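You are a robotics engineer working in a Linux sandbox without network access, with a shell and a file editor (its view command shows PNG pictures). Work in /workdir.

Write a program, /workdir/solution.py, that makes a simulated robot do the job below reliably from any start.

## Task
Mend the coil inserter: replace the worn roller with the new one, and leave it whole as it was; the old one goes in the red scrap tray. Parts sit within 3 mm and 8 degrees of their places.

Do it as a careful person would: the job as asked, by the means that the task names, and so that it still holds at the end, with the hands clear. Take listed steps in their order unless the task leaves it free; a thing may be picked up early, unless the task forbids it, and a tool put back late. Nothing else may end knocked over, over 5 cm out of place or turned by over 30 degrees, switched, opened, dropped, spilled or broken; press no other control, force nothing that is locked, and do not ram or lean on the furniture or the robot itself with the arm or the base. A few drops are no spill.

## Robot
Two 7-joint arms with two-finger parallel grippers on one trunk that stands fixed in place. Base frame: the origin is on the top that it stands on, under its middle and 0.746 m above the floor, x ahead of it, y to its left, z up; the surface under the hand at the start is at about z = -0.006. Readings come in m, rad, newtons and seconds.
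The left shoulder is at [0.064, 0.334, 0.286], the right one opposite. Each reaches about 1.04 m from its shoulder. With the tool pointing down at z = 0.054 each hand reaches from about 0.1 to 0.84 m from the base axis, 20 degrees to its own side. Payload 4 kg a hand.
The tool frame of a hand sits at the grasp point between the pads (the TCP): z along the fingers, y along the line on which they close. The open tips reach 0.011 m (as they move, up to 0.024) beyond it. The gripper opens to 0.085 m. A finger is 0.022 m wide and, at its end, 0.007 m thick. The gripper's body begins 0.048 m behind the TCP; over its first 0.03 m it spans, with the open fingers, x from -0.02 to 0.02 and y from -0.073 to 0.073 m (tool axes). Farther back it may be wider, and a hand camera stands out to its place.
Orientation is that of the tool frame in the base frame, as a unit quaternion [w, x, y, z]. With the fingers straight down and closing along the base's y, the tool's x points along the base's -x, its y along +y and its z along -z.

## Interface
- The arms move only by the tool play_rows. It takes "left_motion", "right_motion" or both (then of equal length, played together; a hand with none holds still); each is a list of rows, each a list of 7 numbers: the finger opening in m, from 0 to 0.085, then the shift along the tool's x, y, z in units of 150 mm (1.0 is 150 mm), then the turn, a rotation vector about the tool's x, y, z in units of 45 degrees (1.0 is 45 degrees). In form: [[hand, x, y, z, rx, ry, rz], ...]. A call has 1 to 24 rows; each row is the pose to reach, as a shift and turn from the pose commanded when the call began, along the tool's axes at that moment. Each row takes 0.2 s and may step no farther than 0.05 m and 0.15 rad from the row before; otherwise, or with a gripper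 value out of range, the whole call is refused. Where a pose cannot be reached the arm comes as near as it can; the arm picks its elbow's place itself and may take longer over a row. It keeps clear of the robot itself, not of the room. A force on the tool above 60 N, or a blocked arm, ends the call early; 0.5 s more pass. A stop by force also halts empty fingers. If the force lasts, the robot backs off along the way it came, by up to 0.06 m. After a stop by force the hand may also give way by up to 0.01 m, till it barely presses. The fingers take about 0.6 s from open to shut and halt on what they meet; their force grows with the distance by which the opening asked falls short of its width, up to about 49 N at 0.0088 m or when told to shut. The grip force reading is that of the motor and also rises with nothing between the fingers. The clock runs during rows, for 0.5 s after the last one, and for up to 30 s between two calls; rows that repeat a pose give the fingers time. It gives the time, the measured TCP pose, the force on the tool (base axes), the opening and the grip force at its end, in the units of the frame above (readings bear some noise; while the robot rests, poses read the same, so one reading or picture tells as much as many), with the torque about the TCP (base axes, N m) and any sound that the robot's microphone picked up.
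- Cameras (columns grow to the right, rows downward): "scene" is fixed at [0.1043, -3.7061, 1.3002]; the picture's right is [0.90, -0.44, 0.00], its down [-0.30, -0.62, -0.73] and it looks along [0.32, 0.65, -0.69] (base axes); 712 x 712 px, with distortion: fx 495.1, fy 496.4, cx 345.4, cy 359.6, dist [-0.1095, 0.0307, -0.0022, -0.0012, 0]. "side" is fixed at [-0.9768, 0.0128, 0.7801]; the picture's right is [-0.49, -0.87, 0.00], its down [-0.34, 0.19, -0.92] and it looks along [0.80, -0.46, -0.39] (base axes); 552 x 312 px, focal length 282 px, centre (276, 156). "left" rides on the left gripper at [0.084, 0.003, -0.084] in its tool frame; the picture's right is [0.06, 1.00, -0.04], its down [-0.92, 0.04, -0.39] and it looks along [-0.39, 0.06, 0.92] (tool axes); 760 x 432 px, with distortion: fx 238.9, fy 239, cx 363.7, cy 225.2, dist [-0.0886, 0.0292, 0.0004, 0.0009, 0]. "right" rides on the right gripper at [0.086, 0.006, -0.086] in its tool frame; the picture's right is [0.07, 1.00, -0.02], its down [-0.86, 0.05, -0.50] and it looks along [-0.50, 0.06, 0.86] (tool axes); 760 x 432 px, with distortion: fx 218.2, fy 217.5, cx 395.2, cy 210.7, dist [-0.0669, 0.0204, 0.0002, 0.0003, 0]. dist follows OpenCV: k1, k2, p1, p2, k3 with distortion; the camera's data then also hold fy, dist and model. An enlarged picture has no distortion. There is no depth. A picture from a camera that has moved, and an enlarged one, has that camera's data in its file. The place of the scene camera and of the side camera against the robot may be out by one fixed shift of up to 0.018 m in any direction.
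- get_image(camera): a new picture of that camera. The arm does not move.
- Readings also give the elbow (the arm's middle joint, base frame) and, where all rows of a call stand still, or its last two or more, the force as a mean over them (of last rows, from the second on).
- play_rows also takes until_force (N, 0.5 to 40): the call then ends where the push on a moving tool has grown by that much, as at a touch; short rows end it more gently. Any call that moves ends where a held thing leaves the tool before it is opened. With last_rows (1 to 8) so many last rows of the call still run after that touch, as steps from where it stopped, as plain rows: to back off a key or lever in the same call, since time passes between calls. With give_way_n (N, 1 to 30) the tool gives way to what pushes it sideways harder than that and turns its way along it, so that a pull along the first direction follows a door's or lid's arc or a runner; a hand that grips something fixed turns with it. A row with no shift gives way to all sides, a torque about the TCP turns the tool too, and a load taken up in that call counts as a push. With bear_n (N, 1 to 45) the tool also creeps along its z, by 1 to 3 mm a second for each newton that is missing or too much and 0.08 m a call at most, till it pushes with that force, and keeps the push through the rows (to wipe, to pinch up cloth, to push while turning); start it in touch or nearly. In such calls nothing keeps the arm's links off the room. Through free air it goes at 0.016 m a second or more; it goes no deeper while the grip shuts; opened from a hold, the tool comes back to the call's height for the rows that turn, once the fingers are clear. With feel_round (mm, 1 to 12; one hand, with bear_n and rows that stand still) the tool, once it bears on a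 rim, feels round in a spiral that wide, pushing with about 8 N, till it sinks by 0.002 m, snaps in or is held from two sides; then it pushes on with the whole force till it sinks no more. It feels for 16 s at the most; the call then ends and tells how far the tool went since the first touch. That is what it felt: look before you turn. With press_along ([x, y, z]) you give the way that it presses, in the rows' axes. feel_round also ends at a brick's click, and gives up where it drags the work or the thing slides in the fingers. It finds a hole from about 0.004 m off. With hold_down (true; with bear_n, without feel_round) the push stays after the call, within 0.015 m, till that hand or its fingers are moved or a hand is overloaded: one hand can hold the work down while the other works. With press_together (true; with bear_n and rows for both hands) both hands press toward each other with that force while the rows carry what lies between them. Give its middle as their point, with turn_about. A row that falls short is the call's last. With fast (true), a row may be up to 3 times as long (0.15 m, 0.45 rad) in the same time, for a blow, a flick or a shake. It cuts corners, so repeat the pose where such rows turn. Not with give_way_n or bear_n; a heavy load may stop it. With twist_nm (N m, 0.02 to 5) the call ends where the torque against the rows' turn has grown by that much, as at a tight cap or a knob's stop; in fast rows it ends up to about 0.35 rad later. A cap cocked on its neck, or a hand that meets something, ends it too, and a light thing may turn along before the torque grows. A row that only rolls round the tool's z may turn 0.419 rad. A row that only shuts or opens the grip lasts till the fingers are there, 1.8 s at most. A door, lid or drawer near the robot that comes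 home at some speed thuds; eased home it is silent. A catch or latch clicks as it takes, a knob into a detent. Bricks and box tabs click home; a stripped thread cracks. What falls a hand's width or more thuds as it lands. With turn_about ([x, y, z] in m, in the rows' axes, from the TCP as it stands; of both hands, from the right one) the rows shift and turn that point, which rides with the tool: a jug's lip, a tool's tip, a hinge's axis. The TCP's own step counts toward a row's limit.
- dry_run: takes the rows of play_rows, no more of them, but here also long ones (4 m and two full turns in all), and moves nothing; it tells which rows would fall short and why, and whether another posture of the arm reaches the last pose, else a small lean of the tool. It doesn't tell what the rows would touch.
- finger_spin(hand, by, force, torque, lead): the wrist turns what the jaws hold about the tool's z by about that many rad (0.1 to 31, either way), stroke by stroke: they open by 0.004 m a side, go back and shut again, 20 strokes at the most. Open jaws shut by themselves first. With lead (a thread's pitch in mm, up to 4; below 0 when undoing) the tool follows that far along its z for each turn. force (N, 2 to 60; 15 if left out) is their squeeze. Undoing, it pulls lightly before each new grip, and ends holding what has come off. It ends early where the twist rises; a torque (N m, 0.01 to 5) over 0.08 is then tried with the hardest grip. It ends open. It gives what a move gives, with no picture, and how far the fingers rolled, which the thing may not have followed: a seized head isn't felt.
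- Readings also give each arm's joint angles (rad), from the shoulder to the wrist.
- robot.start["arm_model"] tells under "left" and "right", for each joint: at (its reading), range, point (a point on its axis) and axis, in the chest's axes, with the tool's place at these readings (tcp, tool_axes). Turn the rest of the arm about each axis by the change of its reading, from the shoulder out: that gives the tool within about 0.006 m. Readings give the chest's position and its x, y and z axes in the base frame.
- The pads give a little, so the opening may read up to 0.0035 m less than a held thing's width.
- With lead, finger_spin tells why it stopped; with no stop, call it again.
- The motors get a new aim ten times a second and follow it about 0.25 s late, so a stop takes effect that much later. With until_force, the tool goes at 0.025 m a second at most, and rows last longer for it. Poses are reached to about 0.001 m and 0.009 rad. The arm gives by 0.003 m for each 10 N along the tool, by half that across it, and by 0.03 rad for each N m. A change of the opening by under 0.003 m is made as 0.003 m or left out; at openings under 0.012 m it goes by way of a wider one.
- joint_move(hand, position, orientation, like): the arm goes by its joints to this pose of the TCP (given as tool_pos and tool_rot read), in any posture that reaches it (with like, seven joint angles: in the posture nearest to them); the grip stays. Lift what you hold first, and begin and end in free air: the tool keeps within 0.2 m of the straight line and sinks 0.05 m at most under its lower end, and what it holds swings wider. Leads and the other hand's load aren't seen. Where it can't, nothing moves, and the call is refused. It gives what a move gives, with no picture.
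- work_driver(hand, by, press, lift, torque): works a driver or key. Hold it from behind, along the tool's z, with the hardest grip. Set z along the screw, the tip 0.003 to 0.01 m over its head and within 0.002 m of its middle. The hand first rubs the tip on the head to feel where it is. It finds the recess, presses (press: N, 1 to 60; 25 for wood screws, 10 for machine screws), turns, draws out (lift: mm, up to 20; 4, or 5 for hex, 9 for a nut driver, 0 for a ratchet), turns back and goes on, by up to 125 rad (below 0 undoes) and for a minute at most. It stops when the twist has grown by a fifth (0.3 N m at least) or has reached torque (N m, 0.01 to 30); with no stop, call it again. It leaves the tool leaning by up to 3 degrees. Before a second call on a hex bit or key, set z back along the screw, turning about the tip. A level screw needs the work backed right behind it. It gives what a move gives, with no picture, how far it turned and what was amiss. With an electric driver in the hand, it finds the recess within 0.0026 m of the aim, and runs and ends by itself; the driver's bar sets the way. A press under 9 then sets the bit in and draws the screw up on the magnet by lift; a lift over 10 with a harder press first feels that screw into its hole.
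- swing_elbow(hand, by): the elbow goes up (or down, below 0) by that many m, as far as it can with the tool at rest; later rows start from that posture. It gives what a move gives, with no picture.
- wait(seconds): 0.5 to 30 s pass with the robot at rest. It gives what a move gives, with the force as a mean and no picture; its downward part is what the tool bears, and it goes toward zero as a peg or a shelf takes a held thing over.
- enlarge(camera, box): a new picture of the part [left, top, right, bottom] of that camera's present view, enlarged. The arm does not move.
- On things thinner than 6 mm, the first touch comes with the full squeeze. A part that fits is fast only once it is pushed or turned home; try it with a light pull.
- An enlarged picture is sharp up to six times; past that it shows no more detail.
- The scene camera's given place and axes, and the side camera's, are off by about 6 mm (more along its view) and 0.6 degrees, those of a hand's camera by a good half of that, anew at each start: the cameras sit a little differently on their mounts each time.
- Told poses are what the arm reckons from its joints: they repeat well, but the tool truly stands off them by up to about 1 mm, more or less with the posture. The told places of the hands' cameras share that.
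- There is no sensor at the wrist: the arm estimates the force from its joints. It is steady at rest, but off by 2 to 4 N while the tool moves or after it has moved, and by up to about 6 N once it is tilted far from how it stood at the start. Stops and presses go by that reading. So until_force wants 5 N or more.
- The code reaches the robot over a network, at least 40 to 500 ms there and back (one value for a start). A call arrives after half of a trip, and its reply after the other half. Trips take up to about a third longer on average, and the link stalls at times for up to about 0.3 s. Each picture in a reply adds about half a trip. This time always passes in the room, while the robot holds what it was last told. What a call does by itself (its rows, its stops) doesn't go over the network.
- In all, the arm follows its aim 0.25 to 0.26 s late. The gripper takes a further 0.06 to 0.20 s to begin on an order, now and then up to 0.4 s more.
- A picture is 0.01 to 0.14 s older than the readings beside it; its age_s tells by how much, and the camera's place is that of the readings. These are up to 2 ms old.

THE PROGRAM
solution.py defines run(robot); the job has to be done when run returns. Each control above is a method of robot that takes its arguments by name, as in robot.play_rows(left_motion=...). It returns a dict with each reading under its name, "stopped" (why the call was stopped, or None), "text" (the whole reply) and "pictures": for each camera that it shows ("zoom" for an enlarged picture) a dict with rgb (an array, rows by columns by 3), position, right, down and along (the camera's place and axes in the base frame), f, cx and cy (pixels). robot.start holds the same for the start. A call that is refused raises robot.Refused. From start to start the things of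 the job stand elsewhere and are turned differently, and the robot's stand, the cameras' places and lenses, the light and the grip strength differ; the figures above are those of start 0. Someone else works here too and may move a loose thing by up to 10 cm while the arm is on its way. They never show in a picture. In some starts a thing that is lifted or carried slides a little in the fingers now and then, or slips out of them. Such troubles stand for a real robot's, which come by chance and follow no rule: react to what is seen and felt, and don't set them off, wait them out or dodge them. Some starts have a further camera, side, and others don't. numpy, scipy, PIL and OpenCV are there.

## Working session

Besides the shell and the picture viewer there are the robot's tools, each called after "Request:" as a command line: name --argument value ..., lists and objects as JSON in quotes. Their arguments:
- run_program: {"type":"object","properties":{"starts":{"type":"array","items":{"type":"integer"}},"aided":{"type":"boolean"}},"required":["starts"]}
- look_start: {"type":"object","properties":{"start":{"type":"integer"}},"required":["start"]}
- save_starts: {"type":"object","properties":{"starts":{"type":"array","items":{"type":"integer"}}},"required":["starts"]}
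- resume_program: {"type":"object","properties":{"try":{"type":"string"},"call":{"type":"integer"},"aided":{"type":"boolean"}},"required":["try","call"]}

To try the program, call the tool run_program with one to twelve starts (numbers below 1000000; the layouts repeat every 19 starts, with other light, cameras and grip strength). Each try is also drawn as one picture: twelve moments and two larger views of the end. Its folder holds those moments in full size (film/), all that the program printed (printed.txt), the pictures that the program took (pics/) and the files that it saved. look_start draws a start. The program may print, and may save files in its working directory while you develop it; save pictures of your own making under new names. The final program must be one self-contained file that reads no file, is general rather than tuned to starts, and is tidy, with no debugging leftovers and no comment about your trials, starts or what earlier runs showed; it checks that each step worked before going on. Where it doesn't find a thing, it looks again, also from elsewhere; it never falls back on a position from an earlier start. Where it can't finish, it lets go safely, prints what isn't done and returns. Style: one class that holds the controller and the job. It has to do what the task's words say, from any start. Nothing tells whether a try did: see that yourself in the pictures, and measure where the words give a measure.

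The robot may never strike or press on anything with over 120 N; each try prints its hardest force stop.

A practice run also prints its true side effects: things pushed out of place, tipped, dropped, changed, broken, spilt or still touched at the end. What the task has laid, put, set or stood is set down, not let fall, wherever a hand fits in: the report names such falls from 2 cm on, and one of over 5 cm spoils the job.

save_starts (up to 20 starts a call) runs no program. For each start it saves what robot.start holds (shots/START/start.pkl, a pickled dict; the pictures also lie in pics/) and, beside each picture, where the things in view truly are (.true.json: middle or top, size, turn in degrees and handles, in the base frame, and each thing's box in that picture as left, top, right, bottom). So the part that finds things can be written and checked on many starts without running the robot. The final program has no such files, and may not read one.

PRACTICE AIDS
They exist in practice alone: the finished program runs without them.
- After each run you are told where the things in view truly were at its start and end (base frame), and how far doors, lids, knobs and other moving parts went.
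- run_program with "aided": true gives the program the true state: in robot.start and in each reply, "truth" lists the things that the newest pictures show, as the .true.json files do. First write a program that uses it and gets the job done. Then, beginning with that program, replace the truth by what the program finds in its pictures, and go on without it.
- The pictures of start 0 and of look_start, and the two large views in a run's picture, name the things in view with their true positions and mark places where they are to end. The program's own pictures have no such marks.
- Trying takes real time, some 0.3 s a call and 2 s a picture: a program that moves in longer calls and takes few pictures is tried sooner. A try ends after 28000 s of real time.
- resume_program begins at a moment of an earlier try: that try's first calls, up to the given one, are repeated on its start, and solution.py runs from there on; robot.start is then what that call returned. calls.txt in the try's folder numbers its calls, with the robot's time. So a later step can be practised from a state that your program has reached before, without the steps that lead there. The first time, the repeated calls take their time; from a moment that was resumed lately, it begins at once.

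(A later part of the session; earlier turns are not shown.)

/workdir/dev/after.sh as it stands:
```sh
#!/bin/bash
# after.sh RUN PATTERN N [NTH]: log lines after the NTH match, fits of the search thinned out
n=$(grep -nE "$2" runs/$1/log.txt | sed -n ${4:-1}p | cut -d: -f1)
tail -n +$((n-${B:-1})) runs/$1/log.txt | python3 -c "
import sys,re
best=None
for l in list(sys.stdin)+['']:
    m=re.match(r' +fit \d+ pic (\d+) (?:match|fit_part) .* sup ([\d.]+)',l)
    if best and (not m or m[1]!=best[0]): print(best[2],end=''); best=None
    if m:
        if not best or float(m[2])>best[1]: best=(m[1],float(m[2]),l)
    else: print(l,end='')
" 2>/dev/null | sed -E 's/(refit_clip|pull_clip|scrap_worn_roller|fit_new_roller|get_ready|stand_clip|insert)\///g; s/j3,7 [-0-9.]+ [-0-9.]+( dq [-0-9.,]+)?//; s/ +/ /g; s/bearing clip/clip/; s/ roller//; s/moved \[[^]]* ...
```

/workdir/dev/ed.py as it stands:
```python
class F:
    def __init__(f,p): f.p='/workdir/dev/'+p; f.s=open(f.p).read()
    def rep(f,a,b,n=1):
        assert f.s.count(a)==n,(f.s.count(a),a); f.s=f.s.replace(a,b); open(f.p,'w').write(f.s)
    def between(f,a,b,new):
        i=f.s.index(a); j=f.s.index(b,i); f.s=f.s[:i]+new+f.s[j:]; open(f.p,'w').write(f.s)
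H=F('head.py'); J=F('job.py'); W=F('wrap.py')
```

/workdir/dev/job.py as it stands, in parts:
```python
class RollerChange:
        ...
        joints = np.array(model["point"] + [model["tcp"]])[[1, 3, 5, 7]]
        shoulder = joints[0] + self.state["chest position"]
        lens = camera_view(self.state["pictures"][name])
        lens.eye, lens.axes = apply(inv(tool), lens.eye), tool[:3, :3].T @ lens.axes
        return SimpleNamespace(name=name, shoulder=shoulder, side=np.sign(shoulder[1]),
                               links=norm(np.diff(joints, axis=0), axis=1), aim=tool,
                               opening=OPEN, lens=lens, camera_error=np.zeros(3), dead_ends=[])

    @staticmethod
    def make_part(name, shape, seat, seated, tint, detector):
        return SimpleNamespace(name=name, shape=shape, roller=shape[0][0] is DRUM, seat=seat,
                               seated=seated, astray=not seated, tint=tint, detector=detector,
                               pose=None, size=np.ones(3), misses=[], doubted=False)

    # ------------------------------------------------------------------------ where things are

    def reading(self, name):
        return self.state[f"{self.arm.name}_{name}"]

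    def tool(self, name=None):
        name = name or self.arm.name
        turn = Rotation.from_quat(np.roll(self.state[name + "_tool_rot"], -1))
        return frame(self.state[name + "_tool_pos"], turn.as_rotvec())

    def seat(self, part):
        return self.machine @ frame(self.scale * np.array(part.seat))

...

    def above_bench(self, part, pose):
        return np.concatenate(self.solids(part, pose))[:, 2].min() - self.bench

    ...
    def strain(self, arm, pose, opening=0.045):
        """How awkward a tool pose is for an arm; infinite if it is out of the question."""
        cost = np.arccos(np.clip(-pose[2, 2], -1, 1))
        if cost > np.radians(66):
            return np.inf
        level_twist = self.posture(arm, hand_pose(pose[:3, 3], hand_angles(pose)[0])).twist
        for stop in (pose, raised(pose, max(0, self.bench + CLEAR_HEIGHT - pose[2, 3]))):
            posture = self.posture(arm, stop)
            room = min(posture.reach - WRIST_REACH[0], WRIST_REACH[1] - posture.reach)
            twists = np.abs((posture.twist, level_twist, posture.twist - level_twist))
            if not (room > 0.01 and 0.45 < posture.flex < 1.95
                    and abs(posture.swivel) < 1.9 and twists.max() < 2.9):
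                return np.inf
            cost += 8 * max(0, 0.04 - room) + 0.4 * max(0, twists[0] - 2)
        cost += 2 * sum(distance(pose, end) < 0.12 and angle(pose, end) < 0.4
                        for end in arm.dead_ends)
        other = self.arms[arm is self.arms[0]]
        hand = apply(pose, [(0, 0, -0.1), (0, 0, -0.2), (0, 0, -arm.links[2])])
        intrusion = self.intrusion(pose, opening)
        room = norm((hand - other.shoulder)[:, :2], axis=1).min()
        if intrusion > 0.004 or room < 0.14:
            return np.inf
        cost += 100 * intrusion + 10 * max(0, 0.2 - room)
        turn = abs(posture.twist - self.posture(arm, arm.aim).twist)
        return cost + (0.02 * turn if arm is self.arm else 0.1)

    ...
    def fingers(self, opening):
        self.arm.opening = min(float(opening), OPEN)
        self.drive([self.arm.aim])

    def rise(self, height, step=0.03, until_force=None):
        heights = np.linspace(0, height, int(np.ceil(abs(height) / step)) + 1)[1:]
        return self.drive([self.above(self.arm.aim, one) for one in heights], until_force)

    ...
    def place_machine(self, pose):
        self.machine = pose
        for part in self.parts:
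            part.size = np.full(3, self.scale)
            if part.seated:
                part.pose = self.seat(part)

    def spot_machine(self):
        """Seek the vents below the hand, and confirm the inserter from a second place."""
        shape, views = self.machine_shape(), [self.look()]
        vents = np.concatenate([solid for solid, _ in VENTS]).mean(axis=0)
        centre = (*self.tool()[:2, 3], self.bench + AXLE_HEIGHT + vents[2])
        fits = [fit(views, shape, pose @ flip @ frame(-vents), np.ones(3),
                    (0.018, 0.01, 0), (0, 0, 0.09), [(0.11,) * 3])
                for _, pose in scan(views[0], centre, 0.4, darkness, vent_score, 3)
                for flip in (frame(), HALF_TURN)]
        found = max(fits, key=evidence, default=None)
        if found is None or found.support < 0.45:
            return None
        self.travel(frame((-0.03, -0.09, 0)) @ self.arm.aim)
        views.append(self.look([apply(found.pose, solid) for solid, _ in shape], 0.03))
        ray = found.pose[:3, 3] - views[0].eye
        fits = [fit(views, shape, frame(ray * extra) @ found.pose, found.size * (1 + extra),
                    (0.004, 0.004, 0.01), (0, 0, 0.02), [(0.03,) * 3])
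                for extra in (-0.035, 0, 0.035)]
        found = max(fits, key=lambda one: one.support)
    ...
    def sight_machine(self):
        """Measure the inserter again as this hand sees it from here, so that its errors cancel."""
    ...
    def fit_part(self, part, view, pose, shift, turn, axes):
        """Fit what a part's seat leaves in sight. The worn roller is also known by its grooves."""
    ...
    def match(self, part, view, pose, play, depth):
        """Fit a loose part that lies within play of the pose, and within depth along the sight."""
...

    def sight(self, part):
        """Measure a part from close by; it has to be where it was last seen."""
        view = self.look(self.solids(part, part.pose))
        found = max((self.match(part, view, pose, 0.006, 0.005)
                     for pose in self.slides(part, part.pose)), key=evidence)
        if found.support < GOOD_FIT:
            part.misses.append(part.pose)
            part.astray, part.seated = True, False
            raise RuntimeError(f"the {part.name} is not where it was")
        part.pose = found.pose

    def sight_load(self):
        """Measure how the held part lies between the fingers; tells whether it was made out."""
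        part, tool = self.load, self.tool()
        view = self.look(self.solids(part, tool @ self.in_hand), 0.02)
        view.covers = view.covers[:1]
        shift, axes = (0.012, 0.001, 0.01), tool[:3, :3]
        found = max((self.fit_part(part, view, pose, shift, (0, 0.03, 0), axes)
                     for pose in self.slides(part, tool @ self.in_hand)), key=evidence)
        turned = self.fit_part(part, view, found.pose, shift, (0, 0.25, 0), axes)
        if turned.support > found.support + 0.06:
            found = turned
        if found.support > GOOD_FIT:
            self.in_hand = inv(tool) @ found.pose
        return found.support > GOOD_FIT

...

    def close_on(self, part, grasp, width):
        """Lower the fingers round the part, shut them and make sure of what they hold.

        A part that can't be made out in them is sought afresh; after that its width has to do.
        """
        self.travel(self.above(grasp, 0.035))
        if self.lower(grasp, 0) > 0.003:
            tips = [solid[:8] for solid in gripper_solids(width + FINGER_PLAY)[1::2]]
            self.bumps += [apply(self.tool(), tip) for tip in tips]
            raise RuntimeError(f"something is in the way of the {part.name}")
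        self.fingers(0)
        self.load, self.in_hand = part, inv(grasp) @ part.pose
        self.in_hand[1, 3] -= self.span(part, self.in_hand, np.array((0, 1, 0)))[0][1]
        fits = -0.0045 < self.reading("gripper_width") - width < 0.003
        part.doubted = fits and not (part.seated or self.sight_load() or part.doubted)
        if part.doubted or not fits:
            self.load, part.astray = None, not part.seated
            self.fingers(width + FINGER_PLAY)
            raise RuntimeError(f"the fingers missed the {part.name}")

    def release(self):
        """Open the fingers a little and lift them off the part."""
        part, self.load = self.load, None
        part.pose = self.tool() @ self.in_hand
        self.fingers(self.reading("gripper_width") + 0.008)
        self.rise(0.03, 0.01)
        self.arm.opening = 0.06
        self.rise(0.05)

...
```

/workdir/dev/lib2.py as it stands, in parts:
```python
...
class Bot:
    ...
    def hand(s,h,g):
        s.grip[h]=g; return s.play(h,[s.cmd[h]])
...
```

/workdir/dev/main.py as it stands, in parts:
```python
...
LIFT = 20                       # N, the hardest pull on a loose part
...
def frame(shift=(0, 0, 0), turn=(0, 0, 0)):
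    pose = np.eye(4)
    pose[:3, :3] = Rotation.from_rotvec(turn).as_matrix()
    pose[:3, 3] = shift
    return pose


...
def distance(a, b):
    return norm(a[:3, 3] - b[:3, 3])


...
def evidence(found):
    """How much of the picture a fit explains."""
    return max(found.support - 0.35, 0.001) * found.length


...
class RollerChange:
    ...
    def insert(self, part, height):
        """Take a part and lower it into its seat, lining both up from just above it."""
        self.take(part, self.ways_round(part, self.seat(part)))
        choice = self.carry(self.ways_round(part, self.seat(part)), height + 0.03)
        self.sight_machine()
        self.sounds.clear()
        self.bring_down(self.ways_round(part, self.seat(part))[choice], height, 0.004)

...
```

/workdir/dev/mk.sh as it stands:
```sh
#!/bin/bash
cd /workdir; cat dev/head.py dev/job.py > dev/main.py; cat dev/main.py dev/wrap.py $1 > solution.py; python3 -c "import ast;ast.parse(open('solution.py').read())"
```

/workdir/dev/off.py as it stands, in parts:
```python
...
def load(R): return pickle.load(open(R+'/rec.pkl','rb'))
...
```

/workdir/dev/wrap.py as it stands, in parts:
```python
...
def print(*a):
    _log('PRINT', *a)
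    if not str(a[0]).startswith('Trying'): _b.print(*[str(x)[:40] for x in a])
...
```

```bash
cd /workdir && B=5 W=150 dev/after.sh 021_start81 "in the way" 48;  B=3 W=150 dev/after.sh 021_start84 "slipped" 8; B=5 W=250 dev/after.sh 021_start86 "fell short" 6; grep -E "TRUTH|PRINT" runs/021_start86/log.txt | tail -n +6
```

```text
 fit 72 pic 26 fit_part new sup 0.62 vis 0.65 [0.3941 0.1443 0.0174] 0.2deg ERR [-32.9 44.3 1.4]
89 160s take/close_on/travel r [0.4206, 0.0949, 0.0664] [-52 12 0] F [-2 0 0] w 0.0432 g0 
90 163s take/close_on/lower r [0.4262, 0.0994, 0.0373] [-52 12 0] F [-1 -2 0] w 0.0432 g0 {'stopped': 'TOUCH'}
91 164s take/close_on/lower r [0.4255, 0.0983, 0.0378] [-52 12 0] F [-3 -2 2] w 0.0432 g0 {'stopped': 'TOUCH'}
PRINT Trying again: something is in the way of the new
92 168s back_off/rise r [0.4041, 0.0816, 0.1656] [-52 12 0] F [-2 -2 -1] w 0.0432 g0 
93 173s take/travel r [0.3888, 0.1162, 0.1658] [149 0 0] F [-1 -3 0] w 0.0432 g0 
94 175s take/travel r [0.3868, 0.1201, 0.1119] [128 -12 0] F [-2 -2 1] w 0.0432 g0 
 fit 73 pic 27 fit_part new sup 0.91 vis 1.00 [0.4272 0.0998 0.0171] 0.5deg ERR [0.2 -0.2 1.1]
96 177s take/close_on/travel r [0.3938, 0.1245, 0.0673] [128 -12 0] F [-1 -3 0] w 0.0432 g0 
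97 180s take/close_on/lower r [0.3999, 0.129, 0.0323] [128 -12 0] F [-2 -1 0] w 0.0432 g0 
98 181s take/close_on/fingers r [0.4003, 0.1289, 0.0326] [128 -12 0] F [-1 -3 1] w 0.0327 g46 
 INHAND new [39.1 0.2 17.1] 128.0 0
 fit 80 pic 28 fit_part new sup 0.87 vis 0.84 [0.4277 0.0997 0.017 ] 0.2deg ERR [0.7 -0.3 1. ]
100 183s take/rise r [0.3996, 0.1292, 0.0567] [128 -12 0] F [-1 -2 -4] w 0.0327 g47 
101 188s carry/travel r [0.338, -0.1599, 0.1474] [-97 -2 0] F [-1 0 -3] w 0.0327 g47 
 INHAND new [39. -0.3 16.6] -97.0 10
 fit 88 pic 29 sight_machine machine sup 0.99 vis 0.76 [0.3442 -0.1197 0.0623] 0.0deg ERR [1.2 0.3 1.3]
 INHAND new [39. -0.3 16.6] -97.0 10
 fit 92 pic 30 fit_part new sup 0.88 vis 0.54 [0.3475 -0.0795 0.1315] 0.2deg ERR [5.5 41.5 0.5]
104 190s bring_down/travel r [0.3334, -0.2001, 0.1177] [-97 -2 0] F [-3 2 -3] w 0.0327 g47 
105 192s bring_down/lower r [0.3338, -0.2, 0.1092] [-97 -2 0] F [-2 1 -2] w 0.0327 g47 {'stopped': 'TOUCH'}
106 193s bring_down/lower r [0.3342, -0.2, 0.109] [-97 -2 0] F [-2 1 -3] w 0.0327 g47 {'stopped': 'TOUCH'}
PRINT Trying again: the new doesn't come to rest where it should
107 194s back_off/rise r [0.3342, -0.2004, 0.1238] [-97 -2 0] F [-2 2 -3] w 0.0327 g47 
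108 195s carry/travel r [0.3346, -0.1997, 0.1487] [-97 -2 0] F [-2 0 -4] w 0.0327 g46 
 INHAND new [38.9 -0.8 16.5] -97.0 10
 fit 97 pic 31 sight_machine machine sup 1.00 vis 0.59 [0.3445 -0.1193 0.0625] 0.1deg ERR [1.5 0.7 1.5]
 INHAND new [38.9 -0.8 16.5] -97.0 10
 fit 105 pic 32 fit_part new sup 0.86 vis 0.55 [0.3439 -0.1212 0.1319] 0.1deg ERR [5.9 39.8 -0.1]
111 197s bring_down/travel r [0.3352, -0.1973, 0.1191] [-97 -2 0] F [-3 0 -2] w 0.0327 g47 
112 198s bring_down/lower r [0.3353, -0.1976, 0.1093] [-97 -2 0] F [-1 1 -4] w 0.0327 g47 {'stopped': 'TOUCH'}
113 199s bring_down/lower r [0.3356, -0.1977, 0.1095] [-97 -2 0] F [-2 1 -3] w 0.0327 g47 {'stopped': 'TOUCH'}
PRINT Trying again: the new doesn't come to rest where it should
114 200s back_off/rise r [0.3353, -0.1976, 0.124] [-97 -2 0] F [-1 0 -2] w 0.0327 g47 
 INHAND new [38.8 -0.6 16.8] -97.0 10
 fit 106 pic 33 fit_part new sup 0.87 vis 0.55 [0.3445 -0.1192 0.1071] 0.2deg ERR [5.5 39.8 0.1]
116 206s put_back/travel r [0.3752, 0.1601, 0.0744] [128 -12 0] F [-3 -2 -1] w 0.0327 g47 
117 210s put_back/lower r [0.3751, 0.16, 0.0325] [128 -12 0] F [-1 -2 -1] w 0.0327 g47 {'stopped': 'TOUCH'}
118 210s put_back/release/fingers r [0.3752, 0.1603, 0.0328] [128 -12 0] F [-1 -2 1] w 0.0408 g0 
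119 212s put_back/release/rise r [0.3698, 0.1558, 0.0623] [128 -12 0] F [-2 -2 -2] w 0.0408 g0 
120 213s put_back/release/rise r [0.3619, 0.1495, 0.1126] [128 -12 0] F [-2 0 -1] w 0.0599 g0 
121 219s take/travel r [0.4076, 0.0908, 0.1656] [-61 0 0] F [-2 -1 0] w 0.0429 g0 
122 220s take/travel r [0.4096, 0.0875, 0.1112] [-52 12 0] F [-3 0 -1] w 0.0429 g0 
 TRUTH new [0.404, 0.133, 0.016] 128.0 11
 fit 118 pic 34 fit_part new sup 0.96 vis 0.71 [0.4053 0.1341 0.0167] 0.3deg ERR [1.3 1.1 0.7]
124 223s take/close_on/travel r [0.3963, 0.1278, 0.0673] [-51 12 0] F [-2 -2 0] w 0.0429 g0 
125 226s take/close_on/lower r [0.4012, 0.1321, 0.0324] [-51 12 0] F [-3 0 0] w 0.0429 g0 
 fit 80 pic 27 fit_part new sup 0.88 vis 1.00 [0.1663 0.0693 0.0171] 0.0deg ERR [-0.7 -0.7 0.1]
90 166s take/rise r [0.1639, 0.0708, 0.0589] [-34 0 0] F [-1 1 3] w 0.0 g29 {'stopped': 'stopped in row 5 (right hand): the held thing left the tool; 
PRINT Trying again: the new has slipped out of the fingers
91 167s back_off/rise r [0.1633, 0.0706, 0.0781] [-34 0 0] F [0 0 0] w 0.0 g31 {'stopped': 'stopped in row 3 (right hand): the held thing left the too
PRINT Trying again: stopped in row 3 (right hand): the held thing left the tool; the commanded pose is now the measured one
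92 170s back_off/rise r [0.163, 0.0704, 0.1639] [-34 0 0] F [-1 1 0] w 0.0 g31 
93 171s locate/hover/travel r [0.1653, 0.069, 0.2288] [-30 0 0] F [0 2 -1] w 0.0852 g0 
 TRUTH new [0.16, 0.061, 0.017] -34.0 35
 fit 78 pic 21 fit_part clip sup 0.88 vis 1.00 [0.1425 -0.0382 0.002 ] 2.2deg ERR [-1.2 0.1 0.6]
55 94s take/rise l [0.1511, -0.0299, 0.0491] [-134 0 -32] F [0 0 -1] w 0.0152 g40 
56 102s carry/travel l [0.1496, -0.1495, 0.0743] [176 0 42] F [-1 -2 -2] w 0.0152 g40 {'left hand out of reach, approached as far as the arm can': "row 18 (row 18: the arm would meet the robot's body; short by 0.003 m and 0.122 rad)"}
57 103s carry/travel/arrive l [0.1496, -0.1494, 0.0743] [175 0 42] F [-1 -2 -2] w 0.0152 g40 
58 108s carry/travel/retrace l [0.1521, -0.0294, 0.049] [-134 0 -32] F [1 0 -4] w 0.0152 g40 
PRINT Trying again: the arm fell short of its goal
PRINT Trying again: the bearing clip has slipped out of the fingers
PRINT Trying again: the arm fell short of its goal
      TRUTH bearing clip [0.169, -0.171, 0.011] 85.0 90
      TRUTH bearing clip [0.232, -0.149, 0.007] 85.0 0
      TRUTH bearing clip [0.292, -0.19, 0.007] -50.0 0
PRINT Trying again: the worn roller has slipped out of the fingers
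      TRUTH bearing clip [0.337, -0.2, 0.002] -164.0 90
      TRUTH worn roller [0.273, -0.256, 0.039] -70.0 100
      TRUTH red scrap tray [0.369, -0.263, 0.008] -68.0 0
      TRUTH worn roller [0.369, -0.259, 0.015] -157.0 124
      TRUTH new roller [0.297, -0.081, 0.057] -50.0 11
      TRUTH bearing clip [0.245, -0.019, 0.077] 130.0 0
PRINT Trying again: the bearing clip is not where it was
      TRUTH bearing clip [0.219, -0.151, 0.002] 176.0 90
      TRUTH bearing clip [0.235, -0.209, 0.007] -140.0 0
      TRUTH bearing clip [0.348, -0.143, 0.077] -50.0 0
      TRUTH bearing clip [0.245, -0.019, 0.076] 130.0 0
PRINT The new roller is in, both clips are home and the worn roller is in the tray.
```

```bash
cd /workdir && grep -E "pic (28|30|32) " runs/021_start81/log.txt | cut -c1-150; python3 dev/ov.py 2 runs/021_start81 89 92 105 p26
```

```text
    fit 80 pic 28 fit_part new roller sup 0.87 vis 0.84 [0.4277 0.0997 0.017 ] moved [ 0.3  0.4 -0.5] 0.2deg  ERR [ 0.7 -0.3  1. ]
    fit 81 pic 28 fit_part new roller sup 0.75 vis 0.68 [0.4354 0.0897 0.0173] moved [-3.1  4.7 -0.3] 0.5deg  ERR [  8.4 -10.3   1.3]
    fit 82 pic 28 fit_part new roller sup 0.51 vis 1.00 [0.418  0.1121 0.017 ] moved [ 1.6 -1.4 -0.4] 0.1deg  ERR [-9.  12.1  1. ]
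    fit 83 pic 28 fit_part new roller sup 0.87 vis 0.56 [0.4514 0.0693 0.0171] moved [ 1.9 -1.6 -0.5] 0.3deg  ERR [ 24.4 -30.7   1.1]
    fit 84 pic 28 fit_part new roller sup 0.39 vis 1.00 [0.4059 0.1276 0.0169] moved [ 0.6 -0.1 -0.5] 0.0deg  ERR [-21.1  27.6   0.9]
    fit 85 pic 28 fit_part new roller sup 0.84 vis 0.48 [0.4592 0.0593 0.0171] moved [-1.4  2.7 -0.6] 0.2deg  ERR [ 32.2 -40.7   1.1]
    fit 86 pic 28 fit_part new roller sup 0.33 vis 1.00 [0.3944 0.1425 0.0167] moved [ 0.   0.5 -0.6] 0.2deg  ERR [-32.6  42.5   0.7]
    fit 87 pic 28 fit_part new roller sup 0.87 vis 0.84 [0.4278 0.0997 0.017 ] moved [ 0. -0. -0.] 0.0deg  ERR [ 0.8 -0.3  1. ]
    fit 89 pic 30 fit_part new roller sup 0.83 vis 0.84 [ 0.3425 -0.1201  0.1315] moved [0.5 0.  0. ] 0.1deg  ERR [0.5 0.9 0.5]
    fit 90 pic 30 fit_part new roller sup 0.77 vis 0.67 [ 0.3447 -0.1024  0.1315] moved [ 0.5 -0.1  0. ] 0.1deg  ERR [ 2.7 18.6  0.5]
    fit 91 pic 30 fit_part new roller sup 0.52 vis 1.00 [ 0.3406 -0.1357  0.1311] moved [ 0.8  2.3 -0.3] 0.4deg  ERR [ -1.4 -14.7   0.1]
    fit 92 pic 30 fit_part new roller sup 0.88 vis 0.54 [ 0.3475 -0.0795  0.1315] moved [1.1 4.9 0.1] 0.2deg  ERR [ 5.5 41.5  0.5]
    fit 93 pic 30 fit_part new roller sup 0.38 vis 1.00 [ 0.3381 -0.1559  0.131 ] moved [ 0.5 -0.1 -0.4] 0.3deg  ERR [ -3.9 -34.9   0. ]
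    fit 94 pic 30 fit_part new roller sup 0.84 vis 0.48 [ 0.3488 -0.0695  0.1316] moved [ 0.1 -3.   0.1] 0.2deg  ERR [ 6.8 51.5  0.6]
    fit 95 pic 30 fit_part new roller sup 0.31 vis 1.00 [ 0.3359 -0.1736  0.1309] moved [ 0.5  0.2 -0.5] 0.3deg  ERR [ -6.1 -52.6  -0.1]
    fit 96 pic 30 fit_part new roller sup 0.88 vis 0.54 [ 0.3475 -0.0799  0.1316] moved [-0.  -0.4  0.1] 0.2deg  ERR [ 5.5 41.1  0.6]
    fit 98 pic 32 fit_part new roller sup 0.85 vis 0.55 [ 0.3439 -0.1215  0.1319] moved [-0.3 -1.9 -0.1] 0.2deg  ERR [ 5.9 39.5 -0.1]
    fit 99 pic 32 fit_part new roller sup 0.82 vis 0.45 [ 0.3463 -0.1025  0.1318] moved [-0.2 -0.8 -0.1] 0.1deg  ERR [ 8.3 58.5 -0.2]
    fit 100 pic 32 fit_part new roller sup 0.75 vis 0.65 [ 0.3415 -0.1403  0.132 ] moved [-0.4 -2.9 -0.1] 0.1deg  ERR [ 3.5 20.7 -0. ]
    fit 101 pic 32 fit_part new roller sup 0.77 vis 0.33 [ 0.3486 -0.0839  0.1317] moved [-0.1 -0.1 -0.2] 0.1deg  ERR [10.6 77.1 -0.3]
    fit 102 pic 32 fit_part new roller sup 0.81 vis 0.85 [ 0.339  -0.1602  0.1323] moved [-0.7 -5.   0.1] 0.1deg  ERR [1.  0.8 0.3]
    fit 103 pic 32 fit_part new roller sup 0.74 vis 0.21 [ 0.3509 -0.066   0.1316] moved [-0.1 -0.  -0.1] 0.1deg  ERR [12.9 95.  -0.4]
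    fit 104 pic 32 fit_part new roller sup 0.81 vis 0.84 [ 0.339  -0.1602  0.1323] moved [ 1.6 12.9  0. ] 0.2deg  ERR [1.  0.8 0.3]
    fit 105 pic 32 fit_part new roller sup 0.86 vis 0.55 [ 0.3439 -0.1212  0.1319] moved [ 0.   0.3 -0. ] 0.1deg  ERR [ 5.9 39.8 -0.1]
```

View /workdir/pics/v1.png

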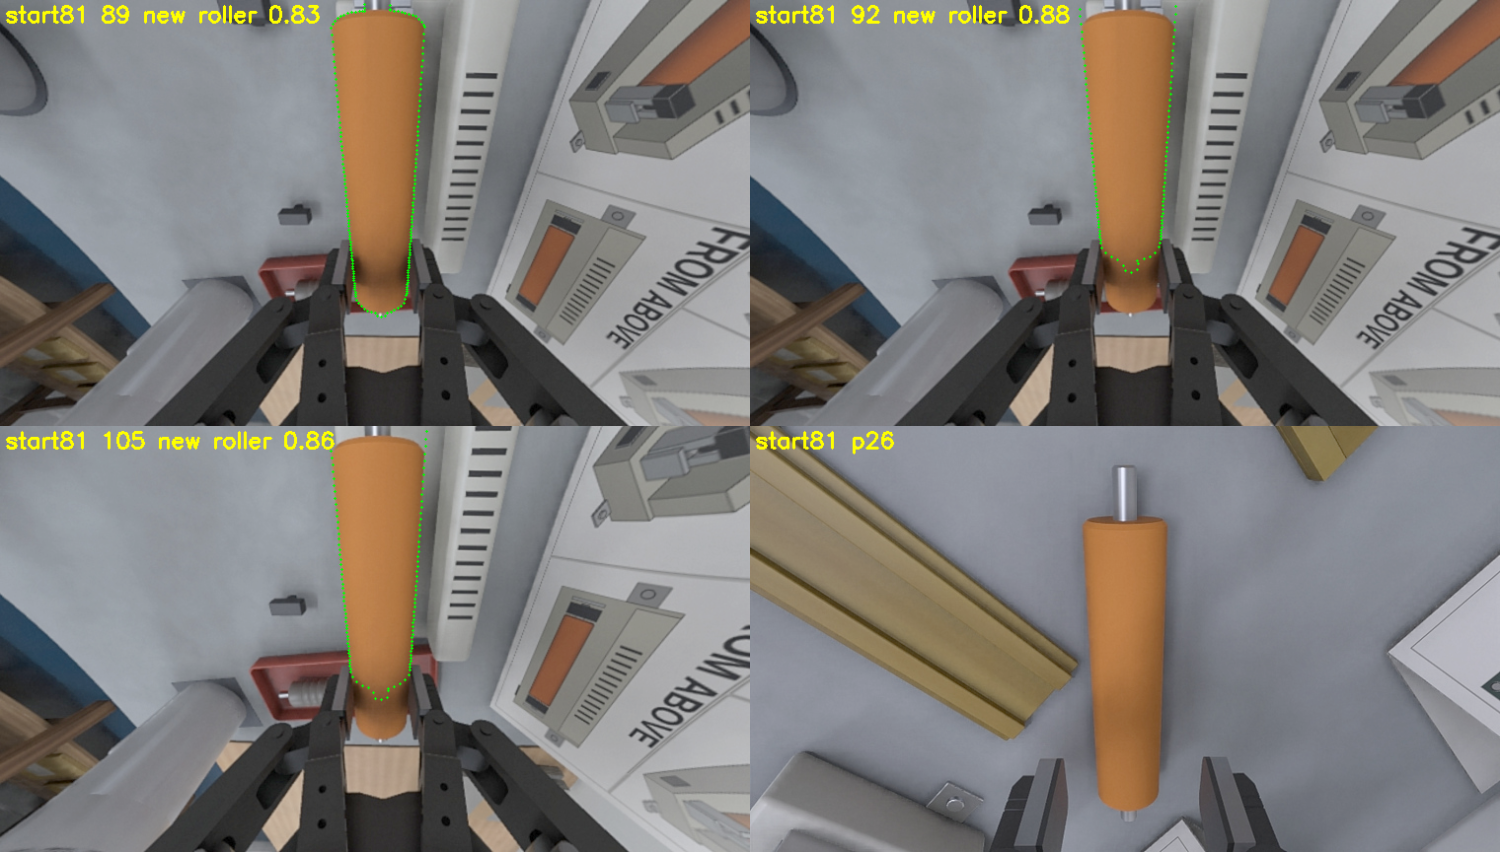

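```bash
cd /workdir && cat > dev/v3.py <<'EOF'
import sys,pickle,glob; sys.path.insert(0,'/workdir/dev')
from main import *
K={'ev':lambda f,s:evidence(f),'evvis':lambda f,s:evidence(f)*f.visible,'evvis^.5':lambda f,s:evidence(f)*f.visible**.5}
M={k:[] for k in K}
for R in sys.argv[1:]:
    try: rec,views=pickle.load(open(R+'/rec.pkl','rb'))
    except Exception: continue
    G={}
    for r in rec:
        if 'roller' in r['name'] and ('sight_load' in r['where'] or '/sight/' in r['where']) and 'length' in r['res']: G.setdefault(r['views'][0]['n'],[]).append(r)
    for n,g in G.items():
        g=g[:7]; t=[t['centre'] for t in g[0]['truth'] or [] if t['name']==g[0]['name']]
        if not t or len(g)<7: continue
        e=np.array([abs((r['res']['pose'][:3,3]-t[0])@r['res']['pose'][:3,0]) for r in g])
        if e.min()>.006 or e.max()<.01: continue
        for k,f in K.items():
            v=np.array([f(SimpleNamespace(**r['res']),0) for r in g]); M[k].append((round(float(v[e<.006].max()/(v[e>.01].max()+1e-9)),2),R[5:8]+R[-2:],n,g[0]['name'][0],'load' in g[0]['where']))
for k in K: print(k,len(M[k]),sorted(M[k])[:9])
EOF
python3 dev/v3.py runs/01[2-9]* runs/02*
```

```text
ev 279 [(0.82, '01627', 50, 'w', True), (0.83, '01962', 31, 'n', False), (0.91, '01963', 29, 'w', False), (0.96, '02181', 30, 'n', True), (0.97, '02181', 32, 'n', True), (0.99, '02181', 33, 'n', True), (1.02, '01838', 35, 'w', False), (1.03, '02067', 32, 'w', True), (1.04, '01959', 25, 'w', False)]
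evvis 279 [(0.55, '01962', 31, 'n', False), (0.91, '01963', 29, 'w', False), (1.02, '01627', 50, 'w', True), (1.02, '01838', 35, 'w', False), (1.12, '02176', 26, 'w', False), (1.22, '02178', 25, 'w', False), (1.24, '01625', 34, 'w', False), (1.25, '02075', 25, 'w', False), (1.31, '01959', 25, 'w', False)]
evvis^.5 279 [(0.68, '01962', 31, 'n', False), (0.91, '01963', 29, 'w', False), (0.95, '01627', 50, 'w', True), (1.02, '01838', 35, 'w', False), (1.12, '02176', 26, 'w', False), (1.17, '01959', 25, 'w', False), (1.18, '02067', 36, 'w', False), (1.19, '02075', 25, 'w', False), (1.19, '02181', 30, 'n', True)]
```

```bash
cd /workdir/dev && cat > /tmp/e.py <<'EOF'
from ed import *
J.between('''    @staticmethod
    def slides(part, pose):''','''    def above_bench''','')
J.rep('''    def sight(self, part):''','''    @staticmethod
    def best_slide(part, pose, fit_from):
        """The best fit from the pose or, for a roller, from others along its axis."""
        shifts = (0, -0.018, 0.018, -0.036, 0.036, -0.054, 0.054) if part.roller else (0,)
        return max((fit_from(pose @ frame((shift, 0, 0))) for shift in shifts),
                   key=lambda one: evidence(one) * one.visible * (1 - 3 * distance(one.pose, pose)))

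    def sight(self, part):''')
J.rep('''        found = max((self.match(part, view, pose, 0.006, 0.005)
                     for pose in self.slides(part, part.pose)), key=evidence)
''','''        found = self.best_slide(part, part.pose,
                                lambda pose: self.match(part, view, pose, 0.006, 0.005))
''')
J.between('''        shift, axes = (0.012, 0.001, 0.01), tool[:3, :3]''','''        if turned.support''','''
        def fit_from(pose, turn=0.03):
            return self.fit_part(part, view, pose, (0.012, 0.001, 0.01), (0, turn, 0), tool[:3, :3])

        found = self.best_slide(part, tool @ self.in_hand, fit_from)
        turned = fit_from(found.pose, 0.25)
''')
J.between('''        if part.seated:
            self.sight_machine()
        else:''','''    def close_on(self''','''        if part.seated:
            self.sight_machine()
        if part.doubted or not part.seated:
            self.sight(part)
        self.close_on(part, part.pose @ inv(in_hand), width)
        self.lift(part)
        self.bumps.clear()

    def lift(self, part):
        """Lift the gripped part: a loose one gently, a seated one with a growing pull."""
        lowest = self.tool()[2, 3]
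        for height in (0.036, 0.012, 0.012, 0.012) if part.seated else (0.024,):
            self.rise(height, 0.004, None if part.seated else LIFT)
            if self.tool()[2, 3] > lowest + 0.015:
                part.seated = False
                return
        self.rise(lowest - self.arm.aim[2, 3], 0.01)
        self.release()
        raise RuntimeError(f"the {part.name} doesn't come free")

''')
J.rep('''        fits = -0.0045 < self.reading("gripper_width") - width < 0.003
        part.doubted = fits and not (part.seated or self.sight_load() or part.doubted)
        if part.doubted or not fits:
''','''        part.doubted = not (-0.0045 < self.reading("gripper_width") - width < 0.003
                            and (part.seated or self.sight_load() or part.doubted))
        if part.doubted:
''')
J.rep('''        part.pose = self.tool() @ self.in_hand
        self.fingers(''','''        part.pose = self.tool() @ self.in_hand
        part.seated = distance(part.pose, self.seat(part)) < 0.005
        self.fingers(''')
J.rep('''        cost += 100 * intrusion + 10 * max(0, 0.2 - room)
''','''        behind_trunk = hand[-1, 0] < 0.05 and arm.side * hand[-1, 1] < 0.1
        cost += 100 * intrusion + 10 * max(0, 0.2 - room) + 2 * behind_trunk
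''')
EOF
PYTHONPATH=. python3 /tmp/e.py && ./mk.sh && grep -n "slides" job.py
```

```text
(no output)
```

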